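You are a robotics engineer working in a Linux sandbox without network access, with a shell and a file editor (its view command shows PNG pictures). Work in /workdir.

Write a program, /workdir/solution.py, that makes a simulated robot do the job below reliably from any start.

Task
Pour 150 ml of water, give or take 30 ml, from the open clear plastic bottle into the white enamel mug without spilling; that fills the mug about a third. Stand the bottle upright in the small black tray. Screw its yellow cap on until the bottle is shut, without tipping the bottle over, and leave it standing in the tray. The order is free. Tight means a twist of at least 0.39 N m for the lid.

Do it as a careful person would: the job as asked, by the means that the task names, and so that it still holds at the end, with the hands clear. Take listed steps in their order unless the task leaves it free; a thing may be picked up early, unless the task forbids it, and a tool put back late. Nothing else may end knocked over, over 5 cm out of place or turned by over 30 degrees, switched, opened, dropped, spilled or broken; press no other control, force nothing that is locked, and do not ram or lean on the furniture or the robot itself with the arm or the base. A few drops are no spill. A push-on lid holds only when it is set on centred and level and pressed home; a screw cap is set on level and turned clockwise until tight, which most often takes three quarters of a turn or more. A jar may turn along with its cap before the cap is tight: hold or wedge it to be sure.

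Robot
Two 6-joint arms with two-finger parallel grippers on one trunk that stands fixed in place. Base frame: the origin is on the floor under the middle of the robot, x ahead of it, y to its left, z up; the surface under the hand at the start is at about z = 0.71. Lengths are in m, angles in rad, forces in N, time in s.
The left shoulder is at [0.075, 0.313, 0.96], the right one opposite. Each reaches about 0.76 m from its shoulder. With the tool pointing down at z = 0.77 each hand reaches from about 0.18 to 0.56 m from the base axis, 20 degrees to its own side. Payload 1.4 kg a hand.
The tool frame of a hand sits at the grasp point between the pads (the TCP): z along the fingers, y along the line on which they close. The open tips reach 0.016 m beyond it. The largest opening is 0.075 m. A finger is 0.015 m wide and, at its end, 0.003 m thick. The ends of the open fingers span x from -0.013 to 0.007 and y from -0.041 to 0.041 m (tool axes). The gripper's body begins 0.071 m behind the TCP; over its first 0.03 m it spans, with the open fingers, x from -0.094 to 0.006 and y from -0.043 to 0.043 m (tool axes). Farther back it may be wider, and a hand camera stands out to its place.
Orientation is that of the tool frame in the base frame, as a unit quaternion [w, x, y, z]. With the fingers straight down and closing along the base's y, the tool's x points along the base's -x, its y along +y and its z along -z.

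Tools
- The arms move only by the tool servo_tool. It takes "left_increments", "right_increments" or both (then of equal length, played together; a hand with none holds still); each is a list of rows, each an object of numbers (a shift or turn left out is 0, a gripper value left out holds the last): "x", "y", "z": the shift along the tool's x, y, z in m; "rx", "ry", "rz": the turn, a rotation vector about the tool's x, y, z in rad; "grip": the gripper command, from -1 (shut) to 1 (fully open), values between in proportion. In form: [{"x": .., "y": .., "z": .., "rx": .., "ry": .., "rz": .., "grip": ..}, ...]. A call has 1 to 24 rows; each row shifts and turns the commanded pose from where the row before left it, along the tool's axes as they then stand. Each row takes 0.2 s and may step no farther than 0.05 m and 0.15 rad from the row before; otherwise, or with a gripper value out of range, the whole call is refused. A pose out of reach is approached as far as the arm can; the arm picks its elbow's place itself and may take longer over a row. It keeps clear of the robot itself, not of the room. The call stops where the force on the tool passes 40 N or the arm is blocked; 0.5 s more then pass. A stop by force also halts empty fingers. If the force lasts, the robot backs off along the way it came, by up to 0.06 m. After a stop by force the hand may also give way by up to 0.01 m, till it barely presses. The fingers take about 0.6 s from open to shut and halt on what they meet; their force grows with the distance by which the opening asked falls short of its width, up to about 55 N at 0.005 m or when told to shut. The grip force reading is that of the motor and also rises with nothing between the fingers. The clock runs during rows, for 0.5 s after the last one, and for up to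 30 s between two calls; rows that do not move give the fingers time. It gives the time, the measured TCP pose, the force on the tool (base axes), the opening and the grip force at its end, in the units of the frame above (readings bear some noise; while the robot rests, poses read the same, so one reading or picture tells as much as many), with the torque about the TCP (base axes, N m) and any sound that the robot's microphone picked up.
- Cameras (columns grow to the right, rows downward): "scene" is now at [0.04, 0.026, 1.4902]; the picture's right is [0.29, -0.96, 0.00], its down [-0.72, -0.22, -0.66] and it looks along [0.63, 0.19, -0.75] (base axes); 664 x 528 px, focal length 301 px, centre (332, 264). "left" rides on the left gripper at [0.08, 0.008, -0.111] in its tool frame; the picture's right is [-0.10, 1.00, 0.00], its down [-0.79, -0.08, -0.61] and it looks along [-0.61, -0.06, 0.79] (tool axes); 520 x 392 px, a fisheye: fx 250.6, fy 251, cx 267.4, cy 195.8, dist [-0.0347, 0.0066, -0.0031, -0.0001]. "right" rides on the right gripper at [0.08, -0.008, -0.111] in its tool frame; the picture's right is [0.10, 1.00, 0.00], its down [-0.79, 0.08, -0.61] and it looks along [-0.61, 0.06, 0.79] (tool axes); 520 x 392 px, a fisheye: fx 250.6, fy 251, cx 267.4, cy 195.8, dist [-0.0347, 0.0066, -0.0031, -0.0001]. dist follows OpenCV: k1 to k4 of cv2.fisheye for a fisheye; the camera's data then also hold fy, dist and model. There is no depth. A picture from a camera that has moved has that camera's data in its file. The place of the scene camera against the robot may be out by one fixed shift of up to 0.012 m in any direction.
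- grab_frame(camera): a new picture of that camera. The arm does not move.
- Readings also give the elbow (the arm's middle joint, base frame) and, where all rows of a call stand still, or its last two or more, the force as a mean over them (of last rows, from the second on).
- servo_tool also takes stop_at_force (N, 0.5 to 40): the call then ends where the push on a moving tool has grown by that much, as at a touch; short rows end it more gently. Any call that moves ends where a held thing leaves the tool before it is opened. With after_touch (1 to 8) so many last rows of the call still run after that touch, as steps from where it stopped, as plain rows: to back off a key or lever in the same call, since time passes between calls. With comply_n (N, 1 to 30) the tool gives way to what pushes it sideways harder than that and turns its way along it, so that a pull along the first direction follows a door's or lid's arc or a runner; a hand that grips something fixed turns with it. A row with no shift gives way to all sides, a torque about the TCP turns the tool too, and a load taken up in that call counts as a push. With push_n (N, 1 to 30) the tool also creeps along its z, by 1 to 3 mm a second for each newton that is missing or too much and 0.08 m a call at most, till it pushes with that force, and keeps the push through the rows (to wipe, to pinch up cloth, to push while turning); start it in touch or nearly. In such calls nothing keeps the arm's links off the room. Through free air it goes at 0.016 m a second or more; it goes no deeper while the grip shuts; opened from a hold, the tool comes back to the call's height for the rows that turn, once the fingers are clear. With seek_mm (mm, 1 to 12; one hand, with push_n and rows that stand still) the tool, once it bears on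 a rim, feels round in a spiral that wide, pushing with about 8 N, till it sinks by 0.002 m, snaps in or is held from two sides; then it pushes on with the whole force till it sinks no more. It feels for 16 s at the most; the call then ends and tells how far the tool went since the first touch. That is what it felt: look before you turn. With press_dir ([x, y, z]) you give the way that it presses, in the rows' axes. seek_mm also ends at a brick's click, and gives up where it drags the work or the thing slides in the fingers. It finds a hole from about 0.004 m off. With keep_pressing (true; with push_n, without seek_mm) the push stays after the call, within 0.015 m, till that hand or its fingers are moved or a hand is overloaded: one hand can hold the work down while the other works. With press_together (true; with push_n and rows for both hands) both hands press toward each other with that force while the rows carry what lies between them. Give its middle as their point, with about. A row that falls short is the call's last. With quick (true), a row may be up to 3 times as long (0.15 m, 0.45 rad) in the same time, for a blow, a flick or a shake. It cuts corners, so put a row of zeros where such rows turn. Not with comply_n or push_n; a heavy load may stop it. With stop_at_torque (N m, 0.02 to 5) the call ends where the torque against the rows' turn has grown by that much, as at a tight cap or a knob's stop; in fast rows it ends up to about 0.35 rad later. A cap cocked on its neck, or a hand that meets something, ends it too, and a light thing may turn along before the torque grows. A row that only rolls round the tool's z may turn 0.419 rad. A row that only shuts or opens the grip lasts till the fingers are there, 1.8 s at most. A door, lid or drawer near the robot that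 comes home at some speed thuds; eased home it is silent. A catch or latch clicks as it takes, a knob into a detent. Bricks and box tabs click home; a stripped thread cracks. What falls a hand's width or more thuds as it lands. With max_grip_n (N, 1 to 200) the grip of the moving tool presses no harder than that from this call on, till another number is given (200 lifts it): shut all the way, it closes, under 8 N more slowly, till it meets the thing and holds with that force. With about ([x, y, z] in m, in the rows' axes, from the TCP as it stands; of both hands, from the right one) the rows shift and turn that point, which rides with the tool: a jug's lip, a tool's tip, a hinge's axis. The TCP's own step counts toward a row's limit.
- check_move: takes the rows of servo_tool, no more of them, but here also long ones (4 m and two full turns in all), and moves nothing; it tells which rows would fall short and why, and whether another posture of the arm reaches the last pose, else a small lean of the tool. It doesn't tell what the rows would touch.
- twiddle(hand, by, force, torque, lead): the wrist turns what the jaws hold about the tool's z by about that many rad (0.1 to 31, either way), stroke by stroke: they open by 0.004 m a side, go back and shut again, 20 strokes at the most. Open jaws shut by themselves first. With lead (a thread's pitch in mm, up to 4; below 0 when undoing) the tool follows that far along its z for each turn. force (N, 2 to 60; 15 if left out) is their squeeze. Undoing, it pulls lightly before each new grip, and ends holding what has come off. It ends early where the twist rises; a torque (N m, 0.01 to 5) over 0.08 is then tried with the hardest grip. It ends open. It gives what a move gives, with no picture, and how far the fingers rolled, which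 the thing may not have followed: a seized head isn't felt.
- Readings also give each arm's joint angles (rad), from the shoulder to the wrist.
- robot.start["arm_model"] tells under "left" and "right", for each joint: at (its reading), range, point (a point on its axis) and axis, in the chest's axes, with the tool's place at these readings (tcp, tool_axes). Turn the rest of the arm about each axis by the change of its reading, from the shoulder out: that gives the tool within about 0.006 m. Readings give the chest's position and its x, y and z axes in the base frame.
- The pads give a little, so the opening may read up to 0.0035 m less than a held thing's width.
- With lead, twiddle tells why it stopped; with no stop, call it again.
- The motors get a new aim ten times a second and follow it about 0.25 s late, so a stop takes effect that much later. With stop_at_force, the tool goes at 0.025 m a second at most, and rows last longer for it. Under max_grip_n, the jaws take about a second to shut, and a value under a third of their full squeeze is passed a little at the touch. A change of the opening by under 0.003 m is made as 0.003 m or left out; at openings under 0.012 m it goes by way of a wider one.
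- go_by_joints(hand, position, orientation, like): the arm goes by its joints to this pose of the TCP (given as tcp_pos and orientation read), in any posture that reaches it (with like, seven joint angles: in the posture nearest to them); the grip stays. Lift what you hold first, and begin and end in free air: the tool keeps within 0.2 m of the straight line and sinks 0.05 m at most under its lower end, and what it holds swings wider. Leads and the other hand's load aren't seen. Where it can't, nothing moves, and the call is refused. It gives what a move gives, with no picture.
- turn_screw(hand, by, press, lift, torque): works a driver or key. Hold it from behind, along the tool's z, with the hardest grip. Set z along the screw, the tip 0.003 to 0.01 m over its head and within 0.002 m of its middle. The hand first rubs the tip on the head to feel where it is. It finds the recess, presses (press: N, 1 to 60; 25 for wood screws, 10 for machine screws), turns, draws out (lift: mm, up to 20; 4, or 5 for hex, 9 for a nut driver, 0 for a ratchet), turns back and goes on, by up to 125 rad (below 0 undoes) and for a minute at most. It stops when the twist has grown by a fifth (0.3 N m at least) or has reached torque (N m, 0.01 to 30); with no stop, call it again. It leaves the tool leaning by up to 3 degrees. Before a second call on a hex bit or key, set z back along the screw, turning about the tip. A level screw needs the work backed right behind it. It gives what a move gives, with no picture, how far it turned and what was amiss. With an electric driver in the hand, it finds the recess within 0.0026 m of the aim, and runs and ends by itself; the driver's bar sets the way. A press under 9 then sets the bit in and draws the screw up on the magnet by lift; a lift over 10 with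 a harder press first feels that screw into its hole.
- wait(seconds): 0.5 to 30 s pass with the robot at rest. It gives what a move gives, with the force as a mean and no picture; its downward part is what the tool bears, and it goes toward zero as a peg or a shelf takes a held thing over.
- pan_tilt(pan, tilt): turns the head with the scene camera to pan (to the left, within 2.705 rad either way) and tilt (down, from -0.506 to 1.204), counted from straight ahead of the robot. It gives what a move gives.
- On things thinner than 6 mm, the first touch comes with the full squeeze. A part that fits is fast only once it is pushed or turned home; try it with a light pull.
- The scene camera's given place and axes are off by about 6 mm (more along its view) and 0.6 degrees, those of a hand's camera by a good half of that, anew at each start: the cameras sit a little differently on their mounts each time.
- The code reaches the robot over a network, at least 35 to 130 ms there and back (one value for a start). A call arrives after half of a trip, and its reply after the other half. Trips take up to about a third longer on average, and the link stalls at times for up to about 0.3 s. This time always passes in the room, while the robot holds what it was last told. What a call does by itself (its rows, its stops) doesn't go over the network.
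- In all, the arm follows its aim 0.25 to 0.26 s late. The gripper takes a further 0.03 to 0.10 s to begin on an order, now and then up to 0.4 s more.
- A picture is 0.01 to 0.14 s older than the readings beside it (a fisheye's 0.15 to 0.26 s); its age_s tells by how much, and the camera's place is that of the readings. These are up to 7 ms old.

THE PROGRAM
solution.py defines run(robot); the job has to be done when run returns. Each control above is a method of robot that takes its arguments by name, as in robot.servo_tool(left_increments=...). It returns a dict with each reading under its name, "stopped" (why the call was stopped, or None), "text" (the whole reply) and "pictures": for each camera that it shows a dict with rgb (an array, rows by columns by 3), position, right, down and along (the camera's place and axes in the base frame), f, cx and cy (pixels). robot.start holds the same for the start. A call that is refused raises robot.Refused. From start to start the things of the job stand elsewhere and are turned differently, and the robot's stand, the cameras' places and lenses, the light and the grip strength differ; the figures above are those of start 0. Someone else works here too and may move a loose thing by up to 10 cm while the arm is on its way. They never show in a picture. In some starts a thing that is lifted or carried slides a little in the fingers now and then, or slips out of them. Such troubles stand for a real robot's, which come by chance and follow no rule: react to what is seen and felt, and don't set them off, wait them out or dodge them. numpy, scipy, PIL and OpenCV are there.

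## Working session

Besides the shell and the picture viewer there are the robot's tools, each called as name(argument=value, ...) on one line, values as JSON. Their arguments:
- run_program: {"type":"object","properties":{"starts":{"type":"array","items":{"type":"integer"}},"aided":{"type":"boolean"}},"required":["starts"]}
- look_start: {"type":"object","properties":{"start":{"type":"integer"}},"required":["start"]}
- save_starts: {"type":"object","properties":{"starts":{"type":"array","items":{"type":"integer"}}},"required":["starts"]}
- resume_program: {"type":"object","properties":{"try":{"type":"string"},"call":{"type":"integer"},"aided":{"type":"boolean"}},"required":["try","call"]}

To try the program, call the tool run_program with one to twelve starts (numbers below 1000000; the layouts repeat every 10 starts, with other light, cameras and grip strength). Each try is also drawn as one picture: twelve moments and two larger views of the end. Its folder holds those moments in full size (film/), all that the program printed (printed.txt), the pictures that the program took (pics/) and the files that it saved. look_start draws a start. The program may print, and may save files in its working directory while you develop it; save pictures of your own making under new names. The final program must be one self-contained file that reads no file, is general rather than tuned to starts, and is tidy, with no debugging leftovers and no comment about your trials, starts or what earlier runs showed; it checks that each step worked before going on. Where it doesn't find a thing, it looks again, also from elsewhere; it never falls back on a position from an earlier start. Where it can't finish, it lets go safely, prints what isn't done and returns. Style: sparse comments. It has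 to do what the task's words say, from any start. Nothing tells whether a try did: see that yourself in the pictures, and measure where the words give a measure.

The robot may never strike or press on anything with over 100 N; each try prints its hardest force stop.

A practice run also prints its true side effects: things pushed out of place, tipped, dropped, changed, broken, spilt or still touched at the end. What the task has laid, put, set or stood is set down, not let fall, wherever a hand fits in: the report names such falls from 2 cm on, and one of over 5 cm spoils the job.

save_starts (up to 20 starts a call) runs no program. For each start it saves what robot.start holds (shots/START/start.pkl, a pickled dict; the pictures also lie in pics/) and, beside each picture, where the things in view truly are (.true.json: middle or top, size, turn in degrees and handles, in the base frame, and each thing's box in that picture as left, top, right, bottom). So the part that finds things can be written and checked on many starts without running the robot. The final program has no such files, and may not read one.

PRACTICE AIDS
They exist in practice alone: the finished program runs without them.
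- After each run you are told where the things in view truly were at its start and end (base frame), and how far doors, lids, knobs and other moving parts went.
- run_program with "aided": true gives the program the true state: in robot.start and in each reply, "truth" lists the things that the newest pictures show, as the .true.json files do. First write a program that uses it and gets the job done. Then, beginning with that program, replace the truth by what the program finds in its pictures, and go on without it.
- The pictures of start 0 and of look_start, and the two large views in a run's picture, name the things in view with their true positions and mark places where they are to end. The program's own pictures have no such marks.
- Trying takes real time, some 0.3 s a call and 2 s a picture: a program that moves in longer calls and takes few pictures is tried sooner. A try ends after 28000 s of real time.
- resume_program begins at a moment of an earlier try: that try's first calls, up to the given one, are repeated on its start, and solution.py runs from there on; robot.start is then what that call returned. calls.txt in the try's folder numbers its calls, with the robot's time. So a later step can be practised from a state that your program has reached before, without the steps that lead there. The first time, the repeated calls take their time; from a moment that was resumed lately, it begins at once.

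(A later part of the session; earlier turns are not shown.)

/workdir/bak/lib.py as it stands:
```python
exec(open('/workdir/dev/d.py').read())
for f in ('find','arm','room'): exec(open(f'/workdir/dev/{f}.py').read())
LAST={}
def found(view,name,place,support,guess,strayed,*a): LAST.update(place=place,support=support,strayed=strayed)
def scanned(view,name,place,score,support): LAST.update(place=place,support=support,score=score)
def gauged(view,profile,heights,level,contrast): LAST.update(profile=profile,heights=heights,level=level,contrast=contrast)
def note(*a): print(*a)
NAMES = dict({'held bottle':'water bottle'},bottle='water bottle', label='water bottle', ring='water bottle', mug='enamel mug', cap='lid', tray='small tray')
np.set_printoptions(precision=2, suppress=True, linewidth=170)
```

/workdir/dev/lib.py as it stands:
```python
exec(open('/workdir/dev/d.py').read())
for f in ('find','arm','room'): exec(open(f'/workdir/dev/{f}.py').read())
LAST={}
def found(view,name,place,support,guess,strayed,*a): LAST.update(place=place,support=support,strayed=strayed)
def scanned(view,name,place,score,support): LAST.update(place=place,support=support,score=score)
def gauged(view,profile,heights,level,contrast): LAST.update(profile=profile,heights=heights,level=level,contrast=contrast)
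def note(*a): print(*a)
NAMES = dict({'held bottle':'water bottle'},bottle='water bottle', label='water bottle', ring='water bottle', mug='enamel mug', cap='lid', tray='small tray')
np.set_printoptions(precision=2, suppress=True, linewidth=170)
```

```bash
cd /workdir && sed -n 1,330p dev/job.py
```

```text
WANTED_ML, TIGHT = 150.0, 0.5
BOTTLE_GRIP, CAP_GRIP = 30, 40
FULL_WEIGHT = 4.8
ML_PER_DEGREE = ((50, 64, 68, 72, 76, 80, 84, 92, 98), (2.0, 3.0, 4.5, 7.5, 13.0, 19.0, 23.0, 20.0, 10.0))


class Job(Planner):
    def __init__(self, robot):
        super().__init__()
        self.robot, self.state = robot, dict(robot.start)
        self.arms = Arm(self, 'left'), Arm(self, 'right')
        self.holder = self.capper = None
        self.gauge, self.volume, self.bottle_weight = None, 0.0, FULL_WEIGHT

    def call(self, name, **arguments):
        reply = getattr(self.robot, name)(**arguments)
        self.state.update(reply)
        return reply

    def other(self, arm):
        return self.arms[arm is self.arms[0]]

    def obstacles(self, arm):
        other = self.other(arm)
        return np.r_[other.balls(), bottle_balls(other.tool @ other.held)] if other is self.holder else other.balls()

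    def travel(self, arm, t, grip=None):
        skip = ('bottle',) * bool(self.holder) + ('cap',) * bool(self.capper)
        arm.move(*self.route(arm, t, arm.opening, skip=skip, others=self.obstacles(arm)), speed=0.24, rate=0.72, grip=grip)

    def park(self, arm):
        home = pose([0.33, -0.4 * arm.inward, 1.02], tool_axes(0, 50 * DEG))
        if gap(arm.tool, home)[0] > 0.03:
            self.travel(arm, home, grip=None if arm is self.capper else 1)

    def survey(self, *names):
        """Finds things with the head's camera, and with the hands' cameras if it can't."""
        missing = list(names)
        for arm in self.arms:
            if arm is not self.holder:
                self.park(arm)
        for view in self.overviews():
            for name in list(missing):
                avoid = [ball for arm in self.arms for ball in arm.balls() if np.linalg.norm(ball[:3] - view.eye) > 0.3]
                if name == 'cap':
                    avoid += [np.r_[apply(self.things['bottle'], RING_HEIGHT * UP), 0.025], np.r_[apply(self.things['mug'], 0.04 * UP), 0.04]]
                place = scan(view, name, avoid)
                if place is not None:
                    self.things[name] = place
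                    missing.remove(name)
            if not missing:
                break
        else:
            raise Trouble('cannot find the ' + ' or the '.join(missing))
        if 'bottle' in names and 'tray' in self.things and self.in_tray(self.things['bottle'], -0.01):
            self.things['bottle'] = shifted(self.things['bottle'], TRAY_FLOOR * UP)

    def head_view(self):
        return View(self.call('grab_frame', camera='scene')['pictures']['scene'])

    def overviews(self):
        for pan, tilt in ((0.05, 0.9), (-0.1, 1.0)):
            self.call('pan_tilt', pan=pan, tilt=tilt)
            yield self.head_view()
        for spread in (0.45, 0.0, 0.85):
            for arm in self.arms:
                if arm is not self.holder:
                    yaw = arm.inward * spread
                    self.travel(arm, pose(arm.base + 0.44 * heading(yaw) + 0.06 * UP, tool_axes(yaw, 62 * DEG)))
                    yield arm.look()
                    self.park(arm)

    def in_tray(self, bottle, margin):
        return (np.abs(apply(inverse(self.things['tray']), bottle[:3, 3])[:2]) < np.array(TRAY_HALF) - BOTTLE_RADIUS - margin).all()

    def see(self, arm, name, guess, spread, lean):
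        place = find(arm.look(), name, guess, spread, lean)
        if place is None:
            raise Trouble(f'the {arm.side} camera does not see the {name} where it should be')
        return place

    def align(self, arm, name):
        seen, known, pivot = self.see(arm, name, self.things[name], 0.04, 0.05), self.things[name], SHAPES[name][1] * UP
        shift = apply(known, pivot) - apply(seen, pivot)
        arm.align(shift)
        return shifted(seen, shift)

    def grip_bottle(self, arm, yaw):
        def stand_off(back, up):
            return shifted(headed(bottle, yaw) @ GRIP_ON_BOTTLE, up * UP - back * heading(yaw))

        bottle = self.things['bottle']
        self.travel(arm, stand_off(0.16, 0.06), grip=1)
        bottle = self.align(arm, 'bottle')
        try:
            arm.move(stand_off(0.075, 0.01), speed=0.12)
            bottle = self.see(arm, 'bottle', bottle, 0.015, 0.02)
            arm.move(stand_off(0.045, 0), speed=0.06)
            arm.settle(arm.goal)
            arm.move(stand_off(0, 0), speed=0.05)
            self.close_on_bottle(arm, bottle, yaw)
        except Trouble:
            self.withdraw(arm)
            raise

    def close_on_bottle(self, arm, bottle, yaw):
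        for _ in range(2):
            bottle = headed(self.see(arm, 'label', bottle, 0.01, 0.03), yaw)
            far, turned = gap(arm.tool, bottle @ GRIP_ON_BOTTLE)
            if far < 0.003 and turned < 0.04:
                break
            arm.settle(bottle @ GRIP_ON_BOTTLE)
        arm.grip(-1, max_grip_n=BOTTLE_GRIP)
        tell(arm, 'gripped')  #D
        if not 0.053 < arm.opening < 0.068:
            raise Trouble('the fingers did not close on the bottle')
        arm.held = inverse(arm.tool) @ bottle
        arm.held[1, 3] -= apply(arm.held, 0.108 * UP)[1]
        arm.load_point = apply(arm.held, 0.075 * UP)
        self.holder, self.things['bottle'] = arm, bottle

    def withdraw(self, arm):
        """Opens the hand and draws it straight back."""
        arm.relax()
        arm.grip(1)
        arm.held, arm.load_point = None, np.zeros(3)
        self.holder, self.capper = (None if a is arm else a for a in (self.holder, self.capper))
        back = -heading(yaw_of(arm.tool))
        arm.move(shifted(arm.tool, 0.06 * back + 0.005 * UP), speed=0.08)
        arm.move(shifted(arm.goal, 0.05 * back + 0.05 * UP))

    def lift_bottle(self):
        arm = self.holder
        arm.move(arm.tool, weight=0.85 * self.bottle_weight)
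        inward = -heading(arm.bearing(arm.goal[:3, 3]))
        arm.move(shifted(arm.goal, 0.06 * UP), shifted(arm.goal, (CARRY_HEIGHT + 0.02) * UP + 0.02 * inward),
                 shifted(arm.goal, CARRY_HEIGHT * UP + 0.03 * inward), speed=0.12, track=False)
        self.bottle_weight = arm.borne()
        tell(arm, 'lifted')  #D
        if arm.opening < 0.05:
            raise Trouble('the bottle has left the fingers')

    def carry(self, *places, **options):
        arm = self.holder
        arm.move(*[place @ inverse(arm.held) for place in places], **options)

    def carry_upright(self, foot, yaw, lean=0.0):
        arm = self.holder
        now = arm.tool @ arm.held
        here = pose(now[:3, 3], turn(yaw_of(now) * UP))
        rise = max(0.0, foot[2] - now[2, 3])
        self.carry(*[shifted(here, rise * UP)] * int(rise > 0.03), pose(foot, turn(yaw * UP) @ turn([0, lean, 0])), speed=0.12, rate=0.5)

    def hold_aside(self):
        """Holds the bottle out of the way, leaning so that the head's camera sees its neck."""
        arm = self.holder
        self.park(self.other(arm))
        self.carry_upright(arm.base * [1, 1, 0] + 0.42 * heading(0.2 * arm.inward) + (TABLE + 0.13) * UP, 0.4 * arm.inward, -0.15)
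        self.measure_bottle(arm.look())
        self.things['bottle'] = arm.tool @ arm.held

    def sight_neck(self, view, spread):
        arm = self.holder
        felt = arm.tool @ arm.held
        ring = find(view, 'ring', felt, [spread, spread, 0.001], 0.01)
        if ring is not None:
            arm.align(apply(ring, RING_HEIGHT * UP) - apply(felt, RING_HEIGHT * UP))
        return ring is not None

    def stand_bottle(self):
        """Sets the held bottle down in the tray, guided by the head's camera, and keeps hold of it."""
        arm = self.holder
        self.hold_aside()
        self.survey('tray', 'mug')
        sighted = self.sight_neck(self.head_view(), 0.04)
        tray = shifted(self.things['tray'], TRAY_FLOOR * UP)
        yaw = self.bottle_grip(arm, tray, self.bottle_weight)[1]
        self.carry_upright(tray[:3, 3] + CARRY_HEIGHT * UP, yaw)
        view = self.head_view()
        sighted |= self.sight_neck(view, 0.015 if sighted else 0.04)
        if not sighted or find(view, 'tray', self.things['tray'], [0.008, 0.008, 0.001], 0.005) is None:
            raise Trouble('cannot see the bottle over the tray')
        self.measure_bottle(arm.look())
        for height in (0.05, 0.015):
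            self.carry(pose(tray[:3, 3] + height * UP, turn(yaw * UP)), speed=0.06)
            tell(arm, 'over tray')  #D
        self.set_down((arm.tool @ arm.held)[2, 3] - tray[2, 3])

    def set_down(self, drop):
        arm = self.holder
        arm.move(shifted(arm.tool, -drop * UP), speed=0.02)
        for _ in range(2):
            arm.relax(ramp=2.0)
        tell(arm, 'down')  #D
        self.things['bottle'] = pose((arm.tool @ arm.held)[:3, 3] * [1, 1, 0] + (TABLE + TRAY_FLOOR) * UP)

    def take_bottle(self, arm):
        if self.holder is not arm:
            if self.holder:
                self.put_bottle_away()
                self.survey('tray', 'bottle', 'mug')
            self.grip_bottle(arm, self.bottle_grip(arm, self.things['bottle'], self.bottle_weight)[1])
        if not arm.weight:
            self.lift_bottle()

    def put_bottle_away(self):
        if self.holder.weight:
            self.stand_bottle()
        self.withdraw(self.holder)

    def fill_mug(self):
        if not self.holder:
            self.survey('tray', 'bottle', 'mug')
        grips = {arm: 0.03 if arm is self.holder else self.bottle_grip(arm, self.things['bottle'], self.bottle_weight)[0] for arm in self.arms}
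        pours = {arm: self.pour(arm, self.bottle_weight)[0] for arm in self.arms}
        note('plans', [(a.side, round(grips[a], 3), round(pours[a], 3)) for a in self.arms])  #D
        arm = max(self.arms, key=lambda a: max(min(grips[a], pours[a]), pours[a] - 0.012))
        if grips[arm] < min(0.008, grips[self.other(arm)]):
            self.take_bottle(self.other(arm))
        self.take_bottle(arm)
        self.pour_water(arm, self.other(arm))

    def measure_bottle(self, view, spread=0.012):
        """Sees where the bottle now sits in the fingers."""
        arm = self.holder
        bottle = find(view, 'held bottle', arm.tool @ arm.held, spread, 0.08)
        if bottle is None or arm.opening < 0.05:
            raise Trouble('the bottle is not in the fingers as it should be')
        held = inverse(arm.tool) @ bottle
        x = unit(np.cross(arm.held[:3, 1], held[:3, 2]))
        arm.held = pose(held[:3, 3], np.array([x, np.cross(held[:3, 2], x), held[:3, 2]]).T)
        arm.load_point = apply(arm.held, 0.075 * UP)

    def pour_water(self, arm, watcher):
        mug, side = self.things['mug'], arm.inward
        yaw = self.pour(arm, self.bottle_weight)[1]
        self.park(watcher)
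        self.carry_upright(pouring(mug[:3, 3], yaw, side, 0)[:3, 3], yaw)
        self.travel(watcher, self.view_of_mug(watcher, arm, yaw))
        watched = self.see(watcher, 'mug', mug, 0.04, 0.06)
        self.tilt = 0.0

        def tilt_to(tilt, **options):
            tilts = np.linspace(self.tilt, tilt, int(abs(tilt - self.tilt) / 8) + 2)[1:]
            self.tilt = tilt
            self.carry(*[pouring(mug[:3, 3], yaw, side, t * DEG) for t in tilts], **options)

        def watch(at_rest=True):
            view = watcher.look(at_rest)
            still = find(view, 'mug', watched, 0.008, 0.02)
            if still is None or gap(still, headed(watched, yaw_of(still)))[0] > 0.012:
                raise Trouble('the mug is no longer where it was')
            poured(arm, mug, self, side)  #D
            return view, still

        try:
            for tilt, spread in ((40, 0.04), (54, 0.015)):
                tilt_to(tilt, speed=0.1, rate=0.4)
                view = arm.look()
                self.measure_bottle(view)
                mug = find(view, 'mug', mug, spread, 0.06)
                if mug is None:
                    raise Trouble('cannot see the mug beside the bottle')
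                mug = turned_about(mug, apply(arm.tool @ arm.held, BOTTLE_HEIGHT * UP), np.cross(mug[:3, 2], UP))
            self.gauge = self.gauge or Gauge(*watch())
            step = 12.0
            while True:
                tilt_to(self.tilt + min(5.0, step / np.interp(self.tilt, *ML_PER_DEGREE)), speed=0.05, rate=0.3)
                last, self.volume = self.volume, self.gauge.read(*watch(False))
                rise = np.clip(self.volume - last, 0, 15)
                note('      volume', round(self.volume), 'step', round(step, 1))  #D
                if self.volume + 1.2 * rise >= WANTED_ML or self.tilt > 100:
                    break
                step = np.clip(0.2 * (WANTED_ML + 10 - self.volume) - 0.5 * rise, 2.0, 12.0)
        finally:
            tilt_to(max(self.tilt - 12, 0), speed=0.1, rate=0.5)
        self.volume = self.gauge.read(*watch())
        note('final volume', self.volume)  #D
        tilt_to(0, speed=0.12, rate=0.4)
        self.bottle_weight = arm.borne()

    def fetch_cap(self):
        if self.holder:
            self.hold_aside()
            self.survey('tray', 'mug', 'cap')
        else:
            self.survey('tray', 'bottle', 'mug', 'cap')
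        standing, self.things['bottle'] = self.things['bottle'], shifted(self.things['tray'], TRAY_FLOOR * UP)
        plans = [(self.cap_grip(arm, ('bottle',) * aside)[0] - aside * (0.002 if self.holder is self.other(arm) else 0.008), k, aside)
                 for k, arm in enumerate(self.arms) for aside in (False, True)]
        note('cap plans', [(round(p[0], 3), *p[1:]) for p in plans])  #D
        _, k, aside = max(plans)
        arm, self.things['bottle'] = self.arms[k], standing
        if aside and not (self.holder is self.other(arm) and self.holder.weight):
            self.take_bottle(self.other(arm))
            return self.fetch_cap()
        if self.holder and not aside:
            self.put_bottle_away()
            self.survey('tray', 'bottle', 'mug', 'cap')
        self.grip_cap(arm, *self.cap_grip(arm, ('bottle',) * aside)[1:])

    def grip_cap(self, arm, yaw, pitch):
        def stand_off(back):
            return pose(cap[:3, 3], turn(yaw * UP)) @ grip_on_cap(pitch) @ pose([0, 0, -back])

        cap = self.things['cap']
        self.travel(arm, shifted(stand_off(0.12), 0.02 * UP), grip=CAP_OPENING / 0.0375 - 1)
        cap = self.align(arm, 'cap')
        try:
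            arm.move(stand_off(0.04), speed=0.1)
            cap = self.see(arm, 'cap', pose(cap[:3, 3]), 0.012, 0.04)
            arm.move(stand_off(0.02), speed=0.05)
            arm.settle(arm.goal)
            arm.move(stand_off(0), speed=0.03)
            for _ in range(2):
                cap = self.see(arm, 'cap', pose(cap[:3, 3]), 0.008, 0.04)
                if gap(arm.tool, stand_off(0))[0] < 0.002:
                    break
                arm.settle(stand_off(0), tries=2)
            arm.grip(-1, max_grip_n=CAP_GRIP)
            tell(arm, 'cap gripped')  #D
            arm.move(arm.tool @ pose([0, 0, -0.12]), speed=0.1)
            if not 0.026 < arm.opening < 0.035:
                raise Trouble('the fingers did not get the cap')
        except Trouble:
            arm.grip(CAP_OPENING / 0.0375 - 1)
            arm.move(stand_off(0.12), speed=0.1)
            raise
```

```bash
cd /workdir && sed -n '331,$p' dev/job.py; cat dev/dbg.py; cat dev/ed.py
```

```text
        arm.held, self.capper = inverse(grip_on_cap(pitch)), arm
        self.measure_cap(arm, arm.look(), 0.008, 0.08)
        self.park(arm)

    def measure_cap(self, arm, view, spread, lean):
        cap = find(view, 'cap', arm.tool @ arm.held, spread, lean)
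        if cap is not None:
            arm.held = inverse(arm.tool) @ headed(cap, yaw_of(arm.tool))

    def close_bottle(self):
        if not self.capper:
            self.fetch_cap()
        capper, holder = self.capper, self.other(self.capper)
        if self.holder:
            self.put_bottle_away()
        self.survey('tray', 'bottle', 'mug')
        _, hold_yaw, yaw, stroke = self.screwing(holder, capper)
        note('screwing', _, hold_yaw / DEG, yaw / DEG, stroke / DEG)  #D
        self.grip_bottle(holder, hold_yaw)
        bottle = self.seat_cap(capper, yaw)
        self.tighten(capper, bottle, yaw, stroke)
        self.withdraw(capper)
        self.park(capper)
        self.withdraw(holder)
        self.park(holder)

    def seat_cap(self, arm, yaw):
        """Sets the cap on the neck and turns it until it sinks into the thread."""
        def over(height, turned=0.0):
            return shifted(headed(bottle, yaw + turned) @ pose(height * UP), trim) @ inverse(arm.held)

        def miss():
            view = arm.look()
            self.measure_cap(arm, view, 0.002, 0.015)
            cap = arm.tool @ arm.held
            ring = find(view, 'ring', bottle, 0.008, 0.01)
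            if ring is None:
                raise Trouble('cannot see the neck under the cap')
            offset = apply(ring, RING_HEIGHT * UP) - cap[:3, 3]
            up = offset @ bottle[:3, 2]
            seated(arm, offset - up * bottle[:3, 2], RING_HEIGHT - up, yaw)  #D
            return offset - up * bottle[:3, 2], RING_HEIGHT - up

        bottle, trim = self.things['bottle'], np.zeros(3)
        self.travel(arm, shifted(over(0.255), -0.11 * heading(yaw)))
        view = arm.look()
        self.measure_cap(arm, view, 0.008, 0.08)
        bottle = find(view, 'bottle', bottle, 0.035, 0.05)
        if bottle is None:
            raise Trouble('cannot see the bottle to cap it')
        arm.move(over(0.24), speed=0.08)
        offset, height = miss()
        bottle = shifted(bottle, offset - (height - 0.24) * UP + (arm.tool @ arm.held)[:3, 3] - (over(0.24) @ arm.held)[:3, 3])
        for nudge in (0, 0.002, -0.002, 0, 0.004, -0.004):
            for _ in range(4):
                arm.bias = np.zeros(6)
                arm.move(over(0.232, 0.25), speed=0.06, track=False)
                arm.move(over(0.218), speed=0.03, rate=0.4, track=False)
                offset, height = miss()
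                offset = offset + nudge * heading(yaw)
                trim = trim + offset * (0.5 if np.linalg.norm(offset) < 0.001 else 0.9) - 0.7 * (height - 0.218) * UP
                if np.linalg.norm(offset) < 0.0013:
                    break
            arm.move(over(0.211, -0.05), speed=0.02, track=False, weight=-2.5)
            for turned in (0.35, 0.65):
                arm.move(over(0.209, -turned), rate=0.4, track=False)
                if miss()[1] < BOTTLE_HEIGHT - 0.0035:
                    return shifted(bottle, trim)
            arm.move(over(0.232, -turned), speed=0.04, weight=0.0, track=False)
        raise Trouble('the cap does not find the thread')

    def tighten(self, arm, bottle, yaw, stroke):
        axis, turned, total, running = bottle[:3, 2], yaw - yaw_of(arm.goal), 0.0, []
        while total < 4 * np.pi:
            twist = arm.read('wrist_torque')[2]
            excess = twist - np.median(running) if len(running) > 2 else 0.0
            screwed(arm, self.other(arm), total, twist, excess)  #D
            if excess > TIGHT:
                return
            if excess < 0.1 and turned > 0.1:
                running.append(twist)
            step = 0.175 if excess < 0.12 else 0.06
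            if turned + step > stroke + (0.02 if excess < 0.12 else 0.2):
                self.regrip_cap(arm, axis, turned)
                turned = 0.0
            arm.move(turned_about(arm.goal, (arm.goal @ arm.held)[:3, 3], -step * axis), rate=0.45, track=False)
            turned, total = turned + step, total + step
        raise Trouble('the cap does not get tight')

    def regrip_cap(self, arm, axis, turned):
        arm.move(arm.tool, weight=0.0, track=False)
        centre, end = (arm.tool @ arm.held)[:3, 3], arm.tool
        arm.grip(CAP_OPENING / 0.0375 - 1)
        arm.move(*[turned_about(end, centre, a * axis) for a in np.linspace(0, turned, 8)[1:]], rate=0.7)
        arm.settle(arm.goal)
        arm.grip(-1, max_grip_n=CAP_GRIP)
        arm.move(arm.tool, weight=-1.0, track=False)


def run(robot):
    job = Job(robot)
    try:  #D
        job.fill_mug()
        job.close_bottle()
    finally:  #D
        dump(job)  #D


import pickle, traceback
np.set_printoptions(precision=2, suppress=True, linewidth=200)
DBG = dict(shots=[], truth={}, job=None, calls=0)
NAMES = dict({'held bottle': 'water bottle'}, bottle='water bottle', label='water bottle', ring='water bottle', mug='enamel mug', cap='lid', tray='small tray')
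_call = Job.call

def dbg_call(self, name, **a):
    DBG['job'] = self
    r = _call(self, name, **a)
    DBG['calls'] += 1
    if r.get('stopped') or r.get('sound'): note('!!', name, r.get('stopped'), r.get('sound'))
    for t in r.get('truth') or []: DBG['truth'][t['name']] = t
    if name == 'grab_frame':
        side = a['camera']
        DBG['shots'].append(dict(tag='', camera=side, pic=r['pictures'][side], truth=r.get('truth'), fits=[], call=DBG['calls'],
                                 state={k: v for k, v in self.state.items() if k not in ('pictures', 'truth', 'text', 'arm_model')}))
    return r
Job.call = dbg_call

LOG = open('log.txt', 'w')
def note(*a):
    j = DBG['job']
    print(f"[{j.state['time_s']:.0f}s c{DBG['calls']} p{len(DBG['shots']) - 1}]" if j else '', *a, file=LOG, flush=True)

def true_of(name):
    return next((t for t in DBG['shots'][-1]['truth'] or [] if t['name'] == NAMES[name]), None)

def keep(view, name, place, guess=None):
    s = DBG['shots'][-1]; s['place'] = view.place; s['fits'].append((name, place, guess)); s['tag'] += name + ' '

def found(view, name, place, support, guess, strayed, spread, lean):
    keep(view, name, place, guess); DBG['shots'][-1].setdefault('args', []).append((name, guess, spread, lean, place, support))
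    p = SHAPES[name][1] * UP
    note(' ', name, apply(place, p) * 1000, 'moved', (apply(place, p) - apply(guess, p)) * 1000, 'sup', support, f'stray {strayed.max():.1f}')

def scanned(view, name, place, score, support):
    keep(view, name, place)
    t = true_of(name)
    note('  scan', name, place[:2, 3] * 1000, f'score {score:.2f}', support, t and 'err', t and (place[:2, 3] - t['centre'][:2]) * 1000)

def gauged(view, profile, heights, level, contrast):
    DBG['shots'][-1]['gauge'] = (profile, heights, level, contrast)
    note(f'    level {level * 1000:.1f} contrast {contrast:.3f}')

def tell(arm, tag, *more):
    t = DBG['truth'].get('water bottle')
    note(tag, arm.side, arm.tool[:3, 3] * 1000, 'err', (arm.tool[:3, 3] - arm.goal[:3, 3]) * 1000, f'W {arm.borne():.2f} lead {gap(arm.aim, arm.tool)[0] * 1000:.0f} w {arm.opening}', *more, t and ('true', t['centre'], t['tilt']))

def poured(arm, mug, job, side):
    b, m = true_of('bottle'), true_of('mug')
    felt = arm.tool @ arm.held
    lip = apply(felt, [0, side * LIP_RADIUS, BOTTLE_HEIGHT]) - mug[:3, 3]
    true = ''
    if b and m:
        ax = unit(felt[:3, 2] * [1, 1, 0]); t = b['tilt'] * DEG
        true = (np.array(b['centre']) + .1065 * (ax * np.sin(t) + UP * np.cos(t)) + LIP_RADIUS * (ax * np.cos(t) - UP * np.sin(t)) - (np.array(m['centre'][:2] + [TABLE]) - .0153 * heading(m['yaw'] * DEG))) * 1000
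    note(f'tilt {job.tilt:.1f} read {np.arccos(felt[2, 2]) / DEG:.1f} true {b and b["tilt"]} lip', lip * 1000, 'true', true, f'W {arm.borne():.2f} lead {gap(arm.aim, arm.tool)[0] * 1000:.0f}')

def seated(arm, offset, height, yaw):
    b, c = true_of('bottle'), true_of('cap')
    F = np.array([heading(yaw), heading(yaw + np.pi / 2)])
    note('seat', F @ offset * 1000, f'h {height * 1000:.1f} z {arm.tool[2, 3] * 1000:.1f}', b and c and ('true', F @ (np.array(b['centre']) - c['centre']) * 1000, round((c['centre'][2] - b['centre'][2] + .1) * 1000), c['tilt'], b['tilt']))

def screwed(arm, holder, total, twist, excess):
    note(f'screw {total / DEG:.0f} T {twist} ex {excess:.2f} hold {holder.read("wrist_torque")[2]} w {arm.opening} z {arm.tool[2, 3] * 1000:.1f}')

def dump(job):
    pickle.dump(DBG['shots'], open('shots.pkl', 'wb'))
def sub(f,old,new,cnt=1):
    f='/workdir/dev/'+f+'.py'; s=open(f).read(); assert s.count(old)>=1,(f,old); assert cnt==0 or s.count(old)==cnt,(f,old,s.count(old)); open(f,'w').write(s.replace(old,new))
def between(f,a,b,new):
    f='/workdir/dev/'+f+'.py'; s=open(f).read(); i=s.index(a); j=s.index(b,i) if b else len(s); open(f,'w').write(s[:i]+new+s[j:])
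```

```bash
cd /workdir && ls runs | tail -20; grep -v "scan\|level\|  mug\|mount" runs/024_start7/log.txt | cut -c1-190 | tail -130
```

```text
018_start0
019_start0
020_start0
021_start0
022_start0
023_start1
023_start2
023_start3
023_start4
023_start5
023_start6
024_start1
024_start2
024_start4
024_start5
024_start6
024_start7
024_start8
024_start9
025_start2
[127s c84 p22] tilt 73.8 read 73.9 true 73 lip [ -5.38 -10.91 178.1 ] true [-10.09 -12.48 179.18] W 4.24 lead 23
[127s c84 p22]       volume 0 step 12.0
[128s c86 p23] tilt 75.0 read 74.6 true 74 lip [ -4.54 -11.19 179.7 ] true [ -9.33 -12.03 179.34] W 3.18 lead 19
[128s c86 p23]       volume 0 step 12.0
[129s c88 p24] tilt 76.0 read 76.7 true 76 lip [ -4.46 -10.66 166.93] true [ -8.52 -11.79 167.64] W 3.76 lead 21
[129s c88 p24]       volume 0 step 12.0
[130s c90 p25] tilt 76.9 read 76.5 true 76 lip [ -4.44 -11.79 165.21] true [ -8.9  -11.63 164.64] W 4.80 lead 31
[130s c90 p25]       volume 0 step 12.0
[131s c92 p26] tilt 77.8 read 77.5 true 77 lip [ -5.2  -10.11 168.43] true [ -9.44 -11.16 167.78] W 3.37 lead 23
[131s c92 p26]       volume 0 step 12.0
[133s c94 p27] tilt 78.5 read 79.0 true 79 lip [ -4.33 -12.27 162.4 ] true [ -9.05 -12.38 162.05] W 3.98 lead 20
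[133s c94 p27]       volume 0 step 12.0
[134s c96 p28] tilt 79.3 read 78.5 true 78 lip [ -4.09  -9.32 165.55] true [ -8.27 -11.02 165.92] W 3.78 lead 17
[134s c96 p28]       volume 0 step 12.0
[135s c98 p29] tilt 79.9 read 79.9 true 80 lip [ -4.7  -12.94 156.53] true [-10.03 -12.25 155.18] W 3.43 lead 18
[135s c98 p29]       volume 0 step 12.0
[136s c100 p30] tilt 80.6 read 80.9 true 80 lip [ -5.05  -9.22 151.33] true [ -9.17 -10.76 152.18] W 3.44 lead 20
[136s c100 p30]       volume 0 step 12.0
[137s c102 p31] tilt 81.2 read 82.3 true 82 lip [ -7.9  -14.38 137.99] true [-12.34 -13.95 136.44] W 3.59 lead 36
[137s c102 p31]       volume 22 step 12.0
[138s c104 p32] tilt 81.8 read 81.0 true 80 lip [ -3.26  -9.46 161.76] true [ -7.47 -11.06 163.18] W 4.08 lead 20
[138s c104 p32]       volume 29 step 12.0
[140s c106 p33] tilt 82.4 read 82.1 true 82 lip [ -4.12 -10.6  152.78] true [ -9.54 -10.44 152.44] W 3.07 lead 15
[140s c106 p33]       volume 36 step 12.0
[141s c108 p34] tilt 82.9 read 83.4 true 83 lip [ -6.42 -11.6  146.63] true [-11.15 -13.   146.57] W 2.79 lead 21
[141s c108 p34]       volume 56 step 12.0
[142s c110 p35] tilt 83.5 read 83.7 true 83 lip [ -3.72 -12.31 145.36] true [ -9.45 -11.88 145.57] W 3.87 lead 25
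[142s c110 p35]       volume 58 step 12.0
[143s c112 p36] tilt 84.0 read 84.5 true 84 lip [ -6.04 -11.24 147.06] true [-10.45 -12.88 145.7 ] W 3.97 lead 34
[143s c112 p36]       volume 73 step 12.0
[144s c114 p37] tilt 84.4 read 82.5 true 82 lip [ -1.98  -9.43 168.38] true [ -7.71  -9.79 168.44] W 3.06 lead 13
[144s c114 p37]       volume 85 step 10.2
[145s c116 p38] tilt 84.8 read 86.0 true 85 lip [ -6.18 -11.66 137.94] true [-10.68 -12.82 138.83] W 3.86 lead 19
[145s c116 p38]       volume 95 step 9.0
[147s c118 p39] tilt 85.2 read 85.1 true 85 lip [ -4.61 -11.87 152.96] true [-10.32 -11.98 150.83] W 3.10 lead 32
[147s c118 p39]       volume 114 step 8.2
[148s c120 p40] tilt 85.3 read 84.4 true 84 lip [ -3.43  -8.7  160.06] true [ -8.08 -10.61 160.7 ] W 3.04 lead 11
[148s c120 p40]       volume 119 step 2.0
[149s c122 p41] tilt 85.5 read 86.4 true 86 lip [ -5.91 -13.37 141.19] true [-11.24 -13.09 141.96] W 3.23 lead 15
[149s c122 p41]       volume 121 step 5.8
[150s c124 p42] tilt 85.8 read 84.8 true 84 lip [ -1.99  -8.38 166.73] true [ -6.67  -9.79 167.7 ] W 2.72 lead 14
[150s c124 p42]       volume 131 step 6.5
[152s c126 p43] tilt 85.9 read 86.6 true 86 lip [ -6.75 -11.2  141.01] true [-11.17 -11.69 140.96] W 3.03 lead 21
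[152s c126 p43]       volume 136 step 2.0
[153s c128 p44] tilt 86.0 read 86.3 true 86 lip [ -4.85 -12.31 147.89] true [-10.13 -12.14 147.96] W 3.32 lead 17
[153s c128 p44]       volume 143 step 2.4
[156s c131 p45] tilt 74.0 read 73.8 true 73 lip [ -4.64 -11.29 176.97] true [-10.58 -10.27 177.18] W 3.64 lead 26
[156s c131 p45] final volume 145.56475312628703
[172s c137 p46]   held bottle [ 468.56 -234.11  933.32] moved [-0.07 -0.11  0.04] sup [1.   0.82 0.73] stray 0.0
[174s c139 p47] cap plans [(np.float64(0.016), 0, False), (np.float64(0.014), 0, True), (np.float64(-0.026), 1, False), (np.float64(-0.034), 1, True)]
[179s c142 p48]   held bottle [ 465.44 -234.72  929.75] moved [-0.02  0.01  0.01] sup [1.   0.82 0.74] stray 0.0
[181s c145 p50]   ring [ 447.91 -248.69 1037.17] moved [-2.66 -6.49  0.09] sup [0.73] stray 0.2
[181s c145 p50] align right [  4.75 -19.55  -4.88]
[187s c147 p51]   ring [ 519.88   17.09 1014.87] moved [ 0.19 10.54  0.  ] sup [0.21] stray 0.7
[187s c147 p51]   tray [521.54   6.58 725.32] moved [-0.19  0.07  0.32] sup [0.88 1.   0.41 0.65] stray 0.3
[188s c149 p52]   held bottle [520.32   7.1  906.39] moved [-0.02 -0.08 -0.08] sup [1.   0.9  0.98] stray 0.0
[190s c150 p52] over tray right [526.75  10.95 883.42] err [-0.42  0.27 -1.37] W 2.81 lead 23 w 0.0586 ('true', [0.514, 0.025, 0.868], 2)
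[191s c151 p52] over tray right [526.85  11.85 851.92] err [-0.32  1.17  2.13] W 2.87 lead 22 w 0.0586 ('true', [0.515, 0.025, 0.837], 1)
[196s c154 p52] down right [527.75   9.75 834.92] err [ 0.4 -0.7 -0.5] W -0.35 lead 5 w 0.0586 ('true', [0.515, 0.024, 0.821], 1)
[220s c165 p54]   cap [665.22  66.98 710.88] moved [-3.02 -2.97 -5.12] sup [0.94 0.95 0.99] stray 0.1
[220s c165 p54] align left [-8.2  -3.75  4.6 ]
[223s c168 p55]   cap [665.85  69.03 719.45] moved [-2.37 -0.98  3.45] sup [0.62 0.75 0.99] stray 0.3
[229s c174 p56]   cap [666.41  68.36 720.77] moved [ 0.56 -0.74  1.32] sup [0.19 0.54 0.56] stray 0.2
[231s c175 p56] cap gripped left [661.5   73.65 733.7 ] err [ 0.74 -0.15  1.72] W 0.03 lead 8 w 0.0305 ('true', [0.514, 0.024, 0.82], 0)
[234s c178 p57]   cap [598.24 127.36 798.83] moved [-0.49 -0.22 -0.11] sup [0.65 0.65 0.8 ] stray 0.1
[240s c181 p58] screwing 0.047793951023931955 45.067630486417144 -27.038094219080225 59.99999999999999
[253s c185 p59]   bottle [516.11   8.45 844.77] moved [-0.35 -5.84  1.27] sup [0.72 0.98 0.98 0.88] stray 0.1
[253s c185 p59] align right [  5.1  -13.7   -6.15]
[256s c188 p60]   bottle [516.89  15.04 842.25] moved [ 0.44  0.74 -1.25] sup [0.66 0.99 0.87 0.92] stray 0.1
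[264s c195 p61]   label [518.85  13.35 801.77] moved [ 0.85 -1.76 -0.5 ] sup [0.87 1.   0.88] stray 0.2
[268s c200 p62]   label [518.98  13.09 802.19] moved [ 0.13 -0.25  0.42] sup [0.84 0.98 0.83] stray 0.0
[271s c203 p62] gripped right [522.2   16.9  822.25] err [0.57 0.84 2.06] W -0.07 lead 11 w 0.0597 ('true', [0.514, 0.025, 0.821], 0)
[277s c206 p63]   cap [419.04  63.22 972.95] moved [ 1.38 -1.15 -0.63] sup [0.76 0.92 0.73] stray 0.2
[277s c206 p63]   bottle [509.33  21.48 851.24] moved [-9.24  8.1   9.06] sup [0.85 0.76 0.02 0.39] stray 0.3
[280s c209 p64]   cap [505.48  19.07 968.23] moved [-0.01  0.06 -0.  ] sup [0.66 0.81 0.77] stray 0.0
[280s c209 p64]   ring [511.71  20.88 918.52] moved [ 3.    0.12 -1.42] sup [0.89] stray 0.4
[280s c209 p64] seat [4.55 3.83] h 242.5 z 981.6 ('true', array([6.23, 3.18]), 243, 1, 0)
[284s c213 p65]   cap [510.2   20.85 942.85] moved [ 0.06 -0.14 -0.01] sup [0.64 0.78 0.8 ] stray 0.1
[284s c213 p65]   ring [511.66  19.64 919.3 ] moved [-0.03 -1.22  0.78] sup [0.78] stray 0.2
[284s c213 p65] seat [ 1.81 -0.74] h 216.3 z 956.3 ('true', array([ 2.69, -0.87]), 217, 1, 0)
[289s c217 p66]   cap [510.46  19.04 942.94] moved [-0.    0.04 -0.01] sup [0.65 0.79 0.81] stray 0.0
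[289s c217 p66]   ring [512.69  19.2  918.78] moved [ 1.01 -1.65  0.26] sup [0.77] stray 0.2
[289s c217 p66] seat [1.86 0.84] h 216.9 z 956.4 ('true', array([2.24, 0.02]), 217, 1, 0)
[293s c221 p67]   cap [512.84  18.72 943.57] moved [-0.07  0.02 -0.  ] sup [0.68 0.81 0.8 ] stray 0.0
[293s c221 p67]   ring [513.47  18.87 918.36] moved [ 1.78 -1.98 -0.16] sup [0.8] stray 0.2
[293s c221 p67] seat [0.42 0.1 ] h 217.9 z 957.0 ('true', array([0., 0.]), 218, 1, 0)
[297s c225 p68]   cap [514.15  19.36 936.52] moved [ 0.17 -0.24 -0.1 ] sup [0.58 0.78 0.22] stray 0.1
[297s c225 p68]   ring [511.22  17.94 916.84] moved [-0.47 -2.91 -1.67] sup [0.88] stray 0.4
[297s c225 p68] seat [-2.   -2.87] h 212.3 z 950.1 ('true', array([-1.31, -4.04]), 213, 1, 0)
[300s c228 p69]   cap [514.98  19.16 936.15] moved [-0.02  0.3   0.12] sup [0.49 0.81 0.  ] stray 0.2
[300s c228 p69]   ring [510.92  16.31 915.73] moved [-0.76 -4.55 -2.79] sup [0.86] stray 0.6
[300s c228 p69] seat [-2.37 -4.63] h 213.1 z 949.6 ('true', array([-3.09, -4.95]), 213, 1, 0)
[306s c233 p70]   cap [513.04  19.53 942.89] moved [-0.02 -0.14 -0.07] sup [0.67 0.81 0.82] stray 0.1
[306s c233 p70]   ring [513.05  19.01 918.61] moved [ 1.36 -1.85  0.09] sup [0.76] stray 0.2
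[306s c233 p70] seat [ 0.19 -0.8 ] h 217.0 z 956.4 ('true', array([ 0.45, -0.89]), 217, 1, 0)
[310s c237 p71]   cap [514.21  17.57 944.13] moved [ 0.1  -0.01 -0.03] sup [0.69 0.81 0.8 ] stray 0.0
[310s c237 p71]   ring [512.48  19.36 918.92] moved [ 0.79 -1.49  0.4 ] sup [0.87] stray 0.2
[310s c237 p71] seat [-2.39  0.47] h 217.9 z 957.7 ('true', array([-1.35,  0.44]), 218, 2, 0)
[314s c241 p72]   cap [511.18  17.83 929.4 ] moved [ 0.2  -0.02 -0.55] sup [0.66 0.61 0.17] stray 0.3
[314s c241 p72]   ring [510.2   19.95 917.75] moved [-1.49 -0.9  -0.77] sup [0.86] stray 0.2
[314s c241 p72] seat [-1.74  1.27] h 204.4 z 943.7 ('true', array([0., 0.]), 206, 0, 0)
[314s c241 p72] screw 0 T 0.1 ex 0.00 hold 0.02 w 0.0305 z 943.7
[316s c242 p72] screw 10 T 0.1 ex 0.00 hold -0.03 w 0.0305 z 943.5
[317s c243 p72] screw 20 T 0.13 ex 0.00 hold -0.03 w 0.0305 z 942.9
[318s c244 p72] screw 30 T 0.1 ex 0.00 hold 0.01 w 0.0305 z 942.6
[319s c245 p72] screw 40 T 0.13 ex 0.03 hold -0.12 w 0.0305 z 942.7
[332s c254 p72] screw 50 T 0.13 ex 0.03 hold 0.01 w 0.0305 z 944.5
[333s c255 p72] screw 60 T 0.15 ex 0.03 hold -0.06 w 0.0305 z 944.5
[334s c256 p72] screw 70 T 0.1 ex -0.03 hold -0.02 w 0.0305 z 944.1
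[335s c257 p72] screw 80 T 0.13 ex 0.01 hold -0.04 w 0.0305 z 943.6
[336s c258 p72] screw 90 T 0.13 ex 0.00 hold -0.03 w 0.0305 z 943.4
[338s c259 p72] screw 100 T 0.07 ex -0.06 hold -0.07 w 0.0305 z 943.3
[349s c268 p72] screw 110 T 0.11 ex -0.02 hold -0.02 w 0.0308 z 942.5
[350s c269 p72] screw 120 T 0.12 ex 0.00 hold -0.06 w 0.0308 z 942.1
[351s c270 p72] screw 130 T 0.18 ex 0.06 hold -0.03 w 0.0308 z 941.8
[352s c271 p72] screw 140 T 0.08 ex -0.04 hold -0.03 w 0.0308 z 941.5
[354s c272 p72] screw 150 T 0.08 ex -0.04 hold -0.05 w 0.0308 z 941.3
[355s c273 p72] screw 160 T 0.08 ex -0.03 hold 0.01 w 0.0308 z 941.0
[367s c282 p72] screw 170 T 0.12 ex 0.01 hold -0.06 w 0.0305 z 940.1
[368s c283 p72] screw 180 T 0.1 ex -0.01 hold -0.04 w 0.0305 z 939.8
[369s c284 p72] screw 191 T 0.17 ex 0.06 hold 0.05 w 0.0305 z 939.4
[370s c285 p72] screw 201 T 0.11 ex -0.00 hold 0.02 w 0.0305 z 938.9
[371s c286 p72] screw 211 T 0.09 ex -0.02 hold -0.07 w 0.0305 z 938.7
[372s c287 p72] screw 221 T 0.12 ex 0.01 hold -0.04 w 0.0305 z 938.5
[382s c294 p72] screw 231 T 0.25 ex 0.14 hold -0.1 w 0.0308 z 938.9
[383s c295 p72] screw 234 T 0.35 ex 0.24 hold -0.21 w 0.0308 z 939.0
[384s c296 p72] screw 237 T 0.48 ex 0.37 hold -0.29 w 0.0308 z 939.0
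[385s c297 p72] screw 241 T 0.54 ex 0.43 hold -0.35 w 0.0308 z 938.4
[386s c298 p72] screw 244 T 0.56 ex 0.45 hold -0.45 w 0.0308 z 938.3
[387s c299 p72] screw 248 T 0.67 ex 0.56 hold -0.54 w 0.0308 z 938.2
```

```bash
cd /workdir && grep -h "align" runs/02[2-5]*/log.txt | cut -c1-100; grep -h "held bottle" runs/024*/log.txt | cut -c1-150 | head -40; cat dev/last.py
```

```text
[20s c8 p1] align left [-4.92 10.37  8.77]
[21s c8 p1] align left [14.05  1.6   7.76]
[17s c7 p1] align left [13.98 10.33  4.27]
[34s c23 p6] align left [ 0.78 10.87  4.38]
[40s c25 p7] align left [2.99 6.8  4.4 ]
[73s c44 p10] align right [15.52  4.75 -6.16]
[163s c140 p47] align right [15.85  0.81 -6.07]
[168s c142 p48] align right [14.45  5.16 -6.07]
[201s c160 p51] align right [ 8.53  5.93 -5.63]
[235s c184 p57] align left [13.48  9.26  6.65]
[20s c8 p1] align left [ 11.38  15.89 -20.71]
[41s c29 p7] align left [ 17.48   7.5  -20.67]
[80s c50 p11] align right [ 10.26   0.72 -23.07]
[172s c158 p57] align right [ 27.4   -9.25 -22.98]
[210s c178 p61] align right [-10.34  -3.9  -14.58]
[246s c205 p67] align left [ 13.14   8.33 -30.82]
[20s c8 p1] align left [21.88 14.65 -9.46]
[20s c8 p1] align left [ 0.71 -5.56 -0.61]
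[42s c27 p6] align left [-6.75 -0.43 -0.52]
[47s c29 p7] align left [-11.22  -6.72  -0.52]
[82s c48 p10] align right [  7.41 -13.06  -4.97]
[181s c145 p50] align right [  4.75 -19.55  -4.88]
[220s c165 p54] align left [-8.2  -3.75  4.6 ]
[253s c185 p59] align right [  5.1  -13.7   -6.15]
[20s c8 p1] align left [2.2  4.48 9.86]
[38s c27 p6] align left [-7.33 -1.32  9.89]
[44s c29 p7] align left [-7.83 -0.62  9.86]
[76s c48 p10] align right [ 15.04   0.41 -13.22]
[19s c8 p1] align left [ 27.8   10.76 -20.52]
[39s c29 p7] align left [ 30.44   2.85 -20.48]
[44s c31 p8] align left [ 28.46   1.75 -20.47]
[78s c50 p11] align right [17.85 -8.45  4.03]
[160s c137 p45] align right [ 8.54 -0.4   4.03]
[166s c139 p46] align right [7.1  2.49 4.05]
[197s c157 p49] align left [  0.6   11.67 -20.13]
[33s c20 p4]   held bottle [472.64 232.46 928.26] moved [-0.97  0.23 -0.79] sup [0.53 0.97 0.64] stray 0.1
[41s c27 p8]   held bottle [517.45  13.35 910.56] moved [-0.09  0.02 -0.11] sup [0.56 0.97 0.6 ] stray 0.0
[110s c70 p15]   held bottle [ 666.78 -266.46  898.7 ] moved [-0.78  0.17  0.15] sup [0.72 1.   0.99] stray 0.1
[112s c73 p16]   held bottle [ 657.97 -269.56  895.52] moved [-0.38 -0.09 -0.17] sup [0.83 1.   0.89] stray 0.0
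[156s c132 p43]   held bottle [ 476.79 -216.12  931.61] moved [0.45 0.45 0.72] sup [0.85 0.92 0.68] stray 0.1
[162s c137 p45]   held bottle [ 475.72 -219.    931.48] moved [0.09 0.08 0.15] sup [0.84 0.96 0.64] stray 0.0
[170s c144 p49]   held bottle [515.78  23.27 904.39] moved [-0.22 -0.21 -0.1 ] sup [0.87 1.   0.69] stray 0.0
[40s c26 p5]   held bottle [468.38 237.64 924.74] moved [-0.23 -0.33  0.03] sup [0.66 1.   0.76] stray 0.0
[47s c33 p9]   held bottle [526.5   30.66 907.31] moved [ 0.28  0.27 -2.38] sup [0.82 1.   0.83] stray 0.2
[110s c71 p16]   held bottle [ 673.47 -234.29  896.39] moved [-1.66 -5.18 -5.57] sup [0.69 1.   0.99] stray 0.5
[113s c74 p17]   held bottle [ 665.82 -231.03  878.15] moved [0.29 0.09 0.18] sup [0.91 1.   0.87] stray 0.0
[164s c150 p53]   held bottle [ 469.89 -220.22  933.88] moved [0.17 0.06 0.27] sup [0.98 1.   1.  ] stray 0.0
[170s c155 p55]   held bottle [ 469.84 -221.36  928.74] moved [-0.02 -0.01 -0.04] sup [0.99 1.   1.  ] stray 0.0
[179s c162 p59]   held bottle [526.49  30.43 906.67] moved [-0.05 -0.07 -0.02] sup [0.97 1.   0.98] stray 0.0
[40s c24 p4]   held bottle [459.94 214.73 929.14] moved [-0.34  0.01 -0.83] sup [0.73 0.95 0.68] stray 0.1
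[48s c31 p8]   held bottle [515.39  -0.74 909.09] moved [-2.51  0.4  -2.51] sup [0.7 1.  0.7] stray 0.2
[115s c67 p14]   held bottle [ 673.93 -153.03  895.07] moved [-2.71 -6.77 -9.06] sup [0.75 1.   0.96] stray 0.8
[118s c70 p15]   held bottle [ 678.66 -150.48  889.9 ] moved [ 0.02 -0.02  0.02] sup [0.97 0.99 0.83] stray 0.0
[172s c137 p46]   held bottle [ 468.56 -234.11  933.32] moved [-0.07 -0.11  0.04] sup [1.   0.82 0.73] stray 0.0
[179s c142 p48]   held bottle [ 465.44 -234.72  929.75] moved [-0.02  0.01  0.01] sup [1.   0.82 0.74] stray 0.0
[188s c149 p52]   held bottle [520.32   7.1  906.39] moved [-0.02 -0.08 -0.08] sup [1.   0.9  0.98] stray 0.0
[37s c24 p4]   held bottle [461.14 226.72 927.25] moved [-0.37 -0.02  0.16] sup [0.77 0.96 0.68] stray 0.0
[45s c31 p8]   held bottle [550.05 -85.01 910.68] moved [ 0.01  0.01 -0.04] sup [0.74 0.99 0.69] stray 0.0
[108s c71 p15]   held bottle [ 695.73 -187.23  900.76] moved [-2.03 -0.25 -0.54] sup [0.   0.99 0.68] stray 0.2
[38s c26 p5]   held bottle [488.9  231.92 929.25] moved [ 0.69 -1.08 -4.21] sup [0.8  1.   0.61] stray 0.4
[46s c33 p9]   held bottle [504.43  -8.27 908.57] moved [ 0.06 -0.18  0.09] sup [0.83 0.94 0.9 ] stray 0.0
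[110s c73 p16]   held bottle [ 700.07 -141.48  902.03] moved [-0.77  0.62 -0.25] sup [0.81 1.   0.98] stray 0.1
[113s c76 p17]   held bottle [ 701.14 -155.09  897.41] moved [-0.09 -0.09 -0.09] sup [0.83 1.   0.94] stray 0.0
[153s c129 p41]   held bottle [ 477.45 -229.99  922.67] moved [ 0.    0.14 -8.33] sup [0.9  1.   0.68] stray 0.7
[159s c134 p43]   held bottle [ 478.37 -229.87  931.53] moved [-0.02  0.01 -0.03] sup [0.89 1.   0.7 ] stray 0.0
[167s c141 p47]   held bottle [507.25  -2.63 909.91] moved [-0.06 -0.08 -0.09] sup [0.87 1.   0.49] stray 0.0
exec(open('/workdir/dev/lib.py').read())
# last.py "RUN:START[:IDX] ..." cols size [name|full] [raw]
cols=int(sys.argv[2]); size=int(sys.argv[3]); only=sys.argv[4] if len(sys.argv)>4 else None; raw=len(sys.argv)>5; ims=[]
for w in sys.argv[1].split():
    p=w.split(':'); S=load(':'.join(p[:2]))
    for i in (map(int,p[2].split(',')) if len(p)>2 else [-1]):
        s=S[i]; v=View(s['pic'],s.get('place')); fits=[f for f in s['fits'] if only in (None,'full',f[0])]
        if fits and only!='full':
            px=np.concatenate([o.trace(v,q)[0] for o,q in (outline_at(SHAPES[f[0]][0],f[1],v.eye,24) for f in fits)])
            lo,hi=px.min(0),px.max(0); h=max(hi-lo)*.6+10; c=(lo+hi)/2; off=np.maximum(c-h,0).astype(int); crop=(*off,*(off+int(2*h))); sc=size/int(2*h)
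        else: off=(0,0); crop=None; sc=size/v.rgb.shape[1]
        im=bgr(s,sc,crop,f"{p[0]}:{p[1]}:{i%len(S)} {s['camera']} {s['tag']}")
        if not raw:
            for f in fits: overlay(im,v,SHAPES[f[0]][0],f[1],sc,off)
        ims.append(im)
mont(ims,cols)
```

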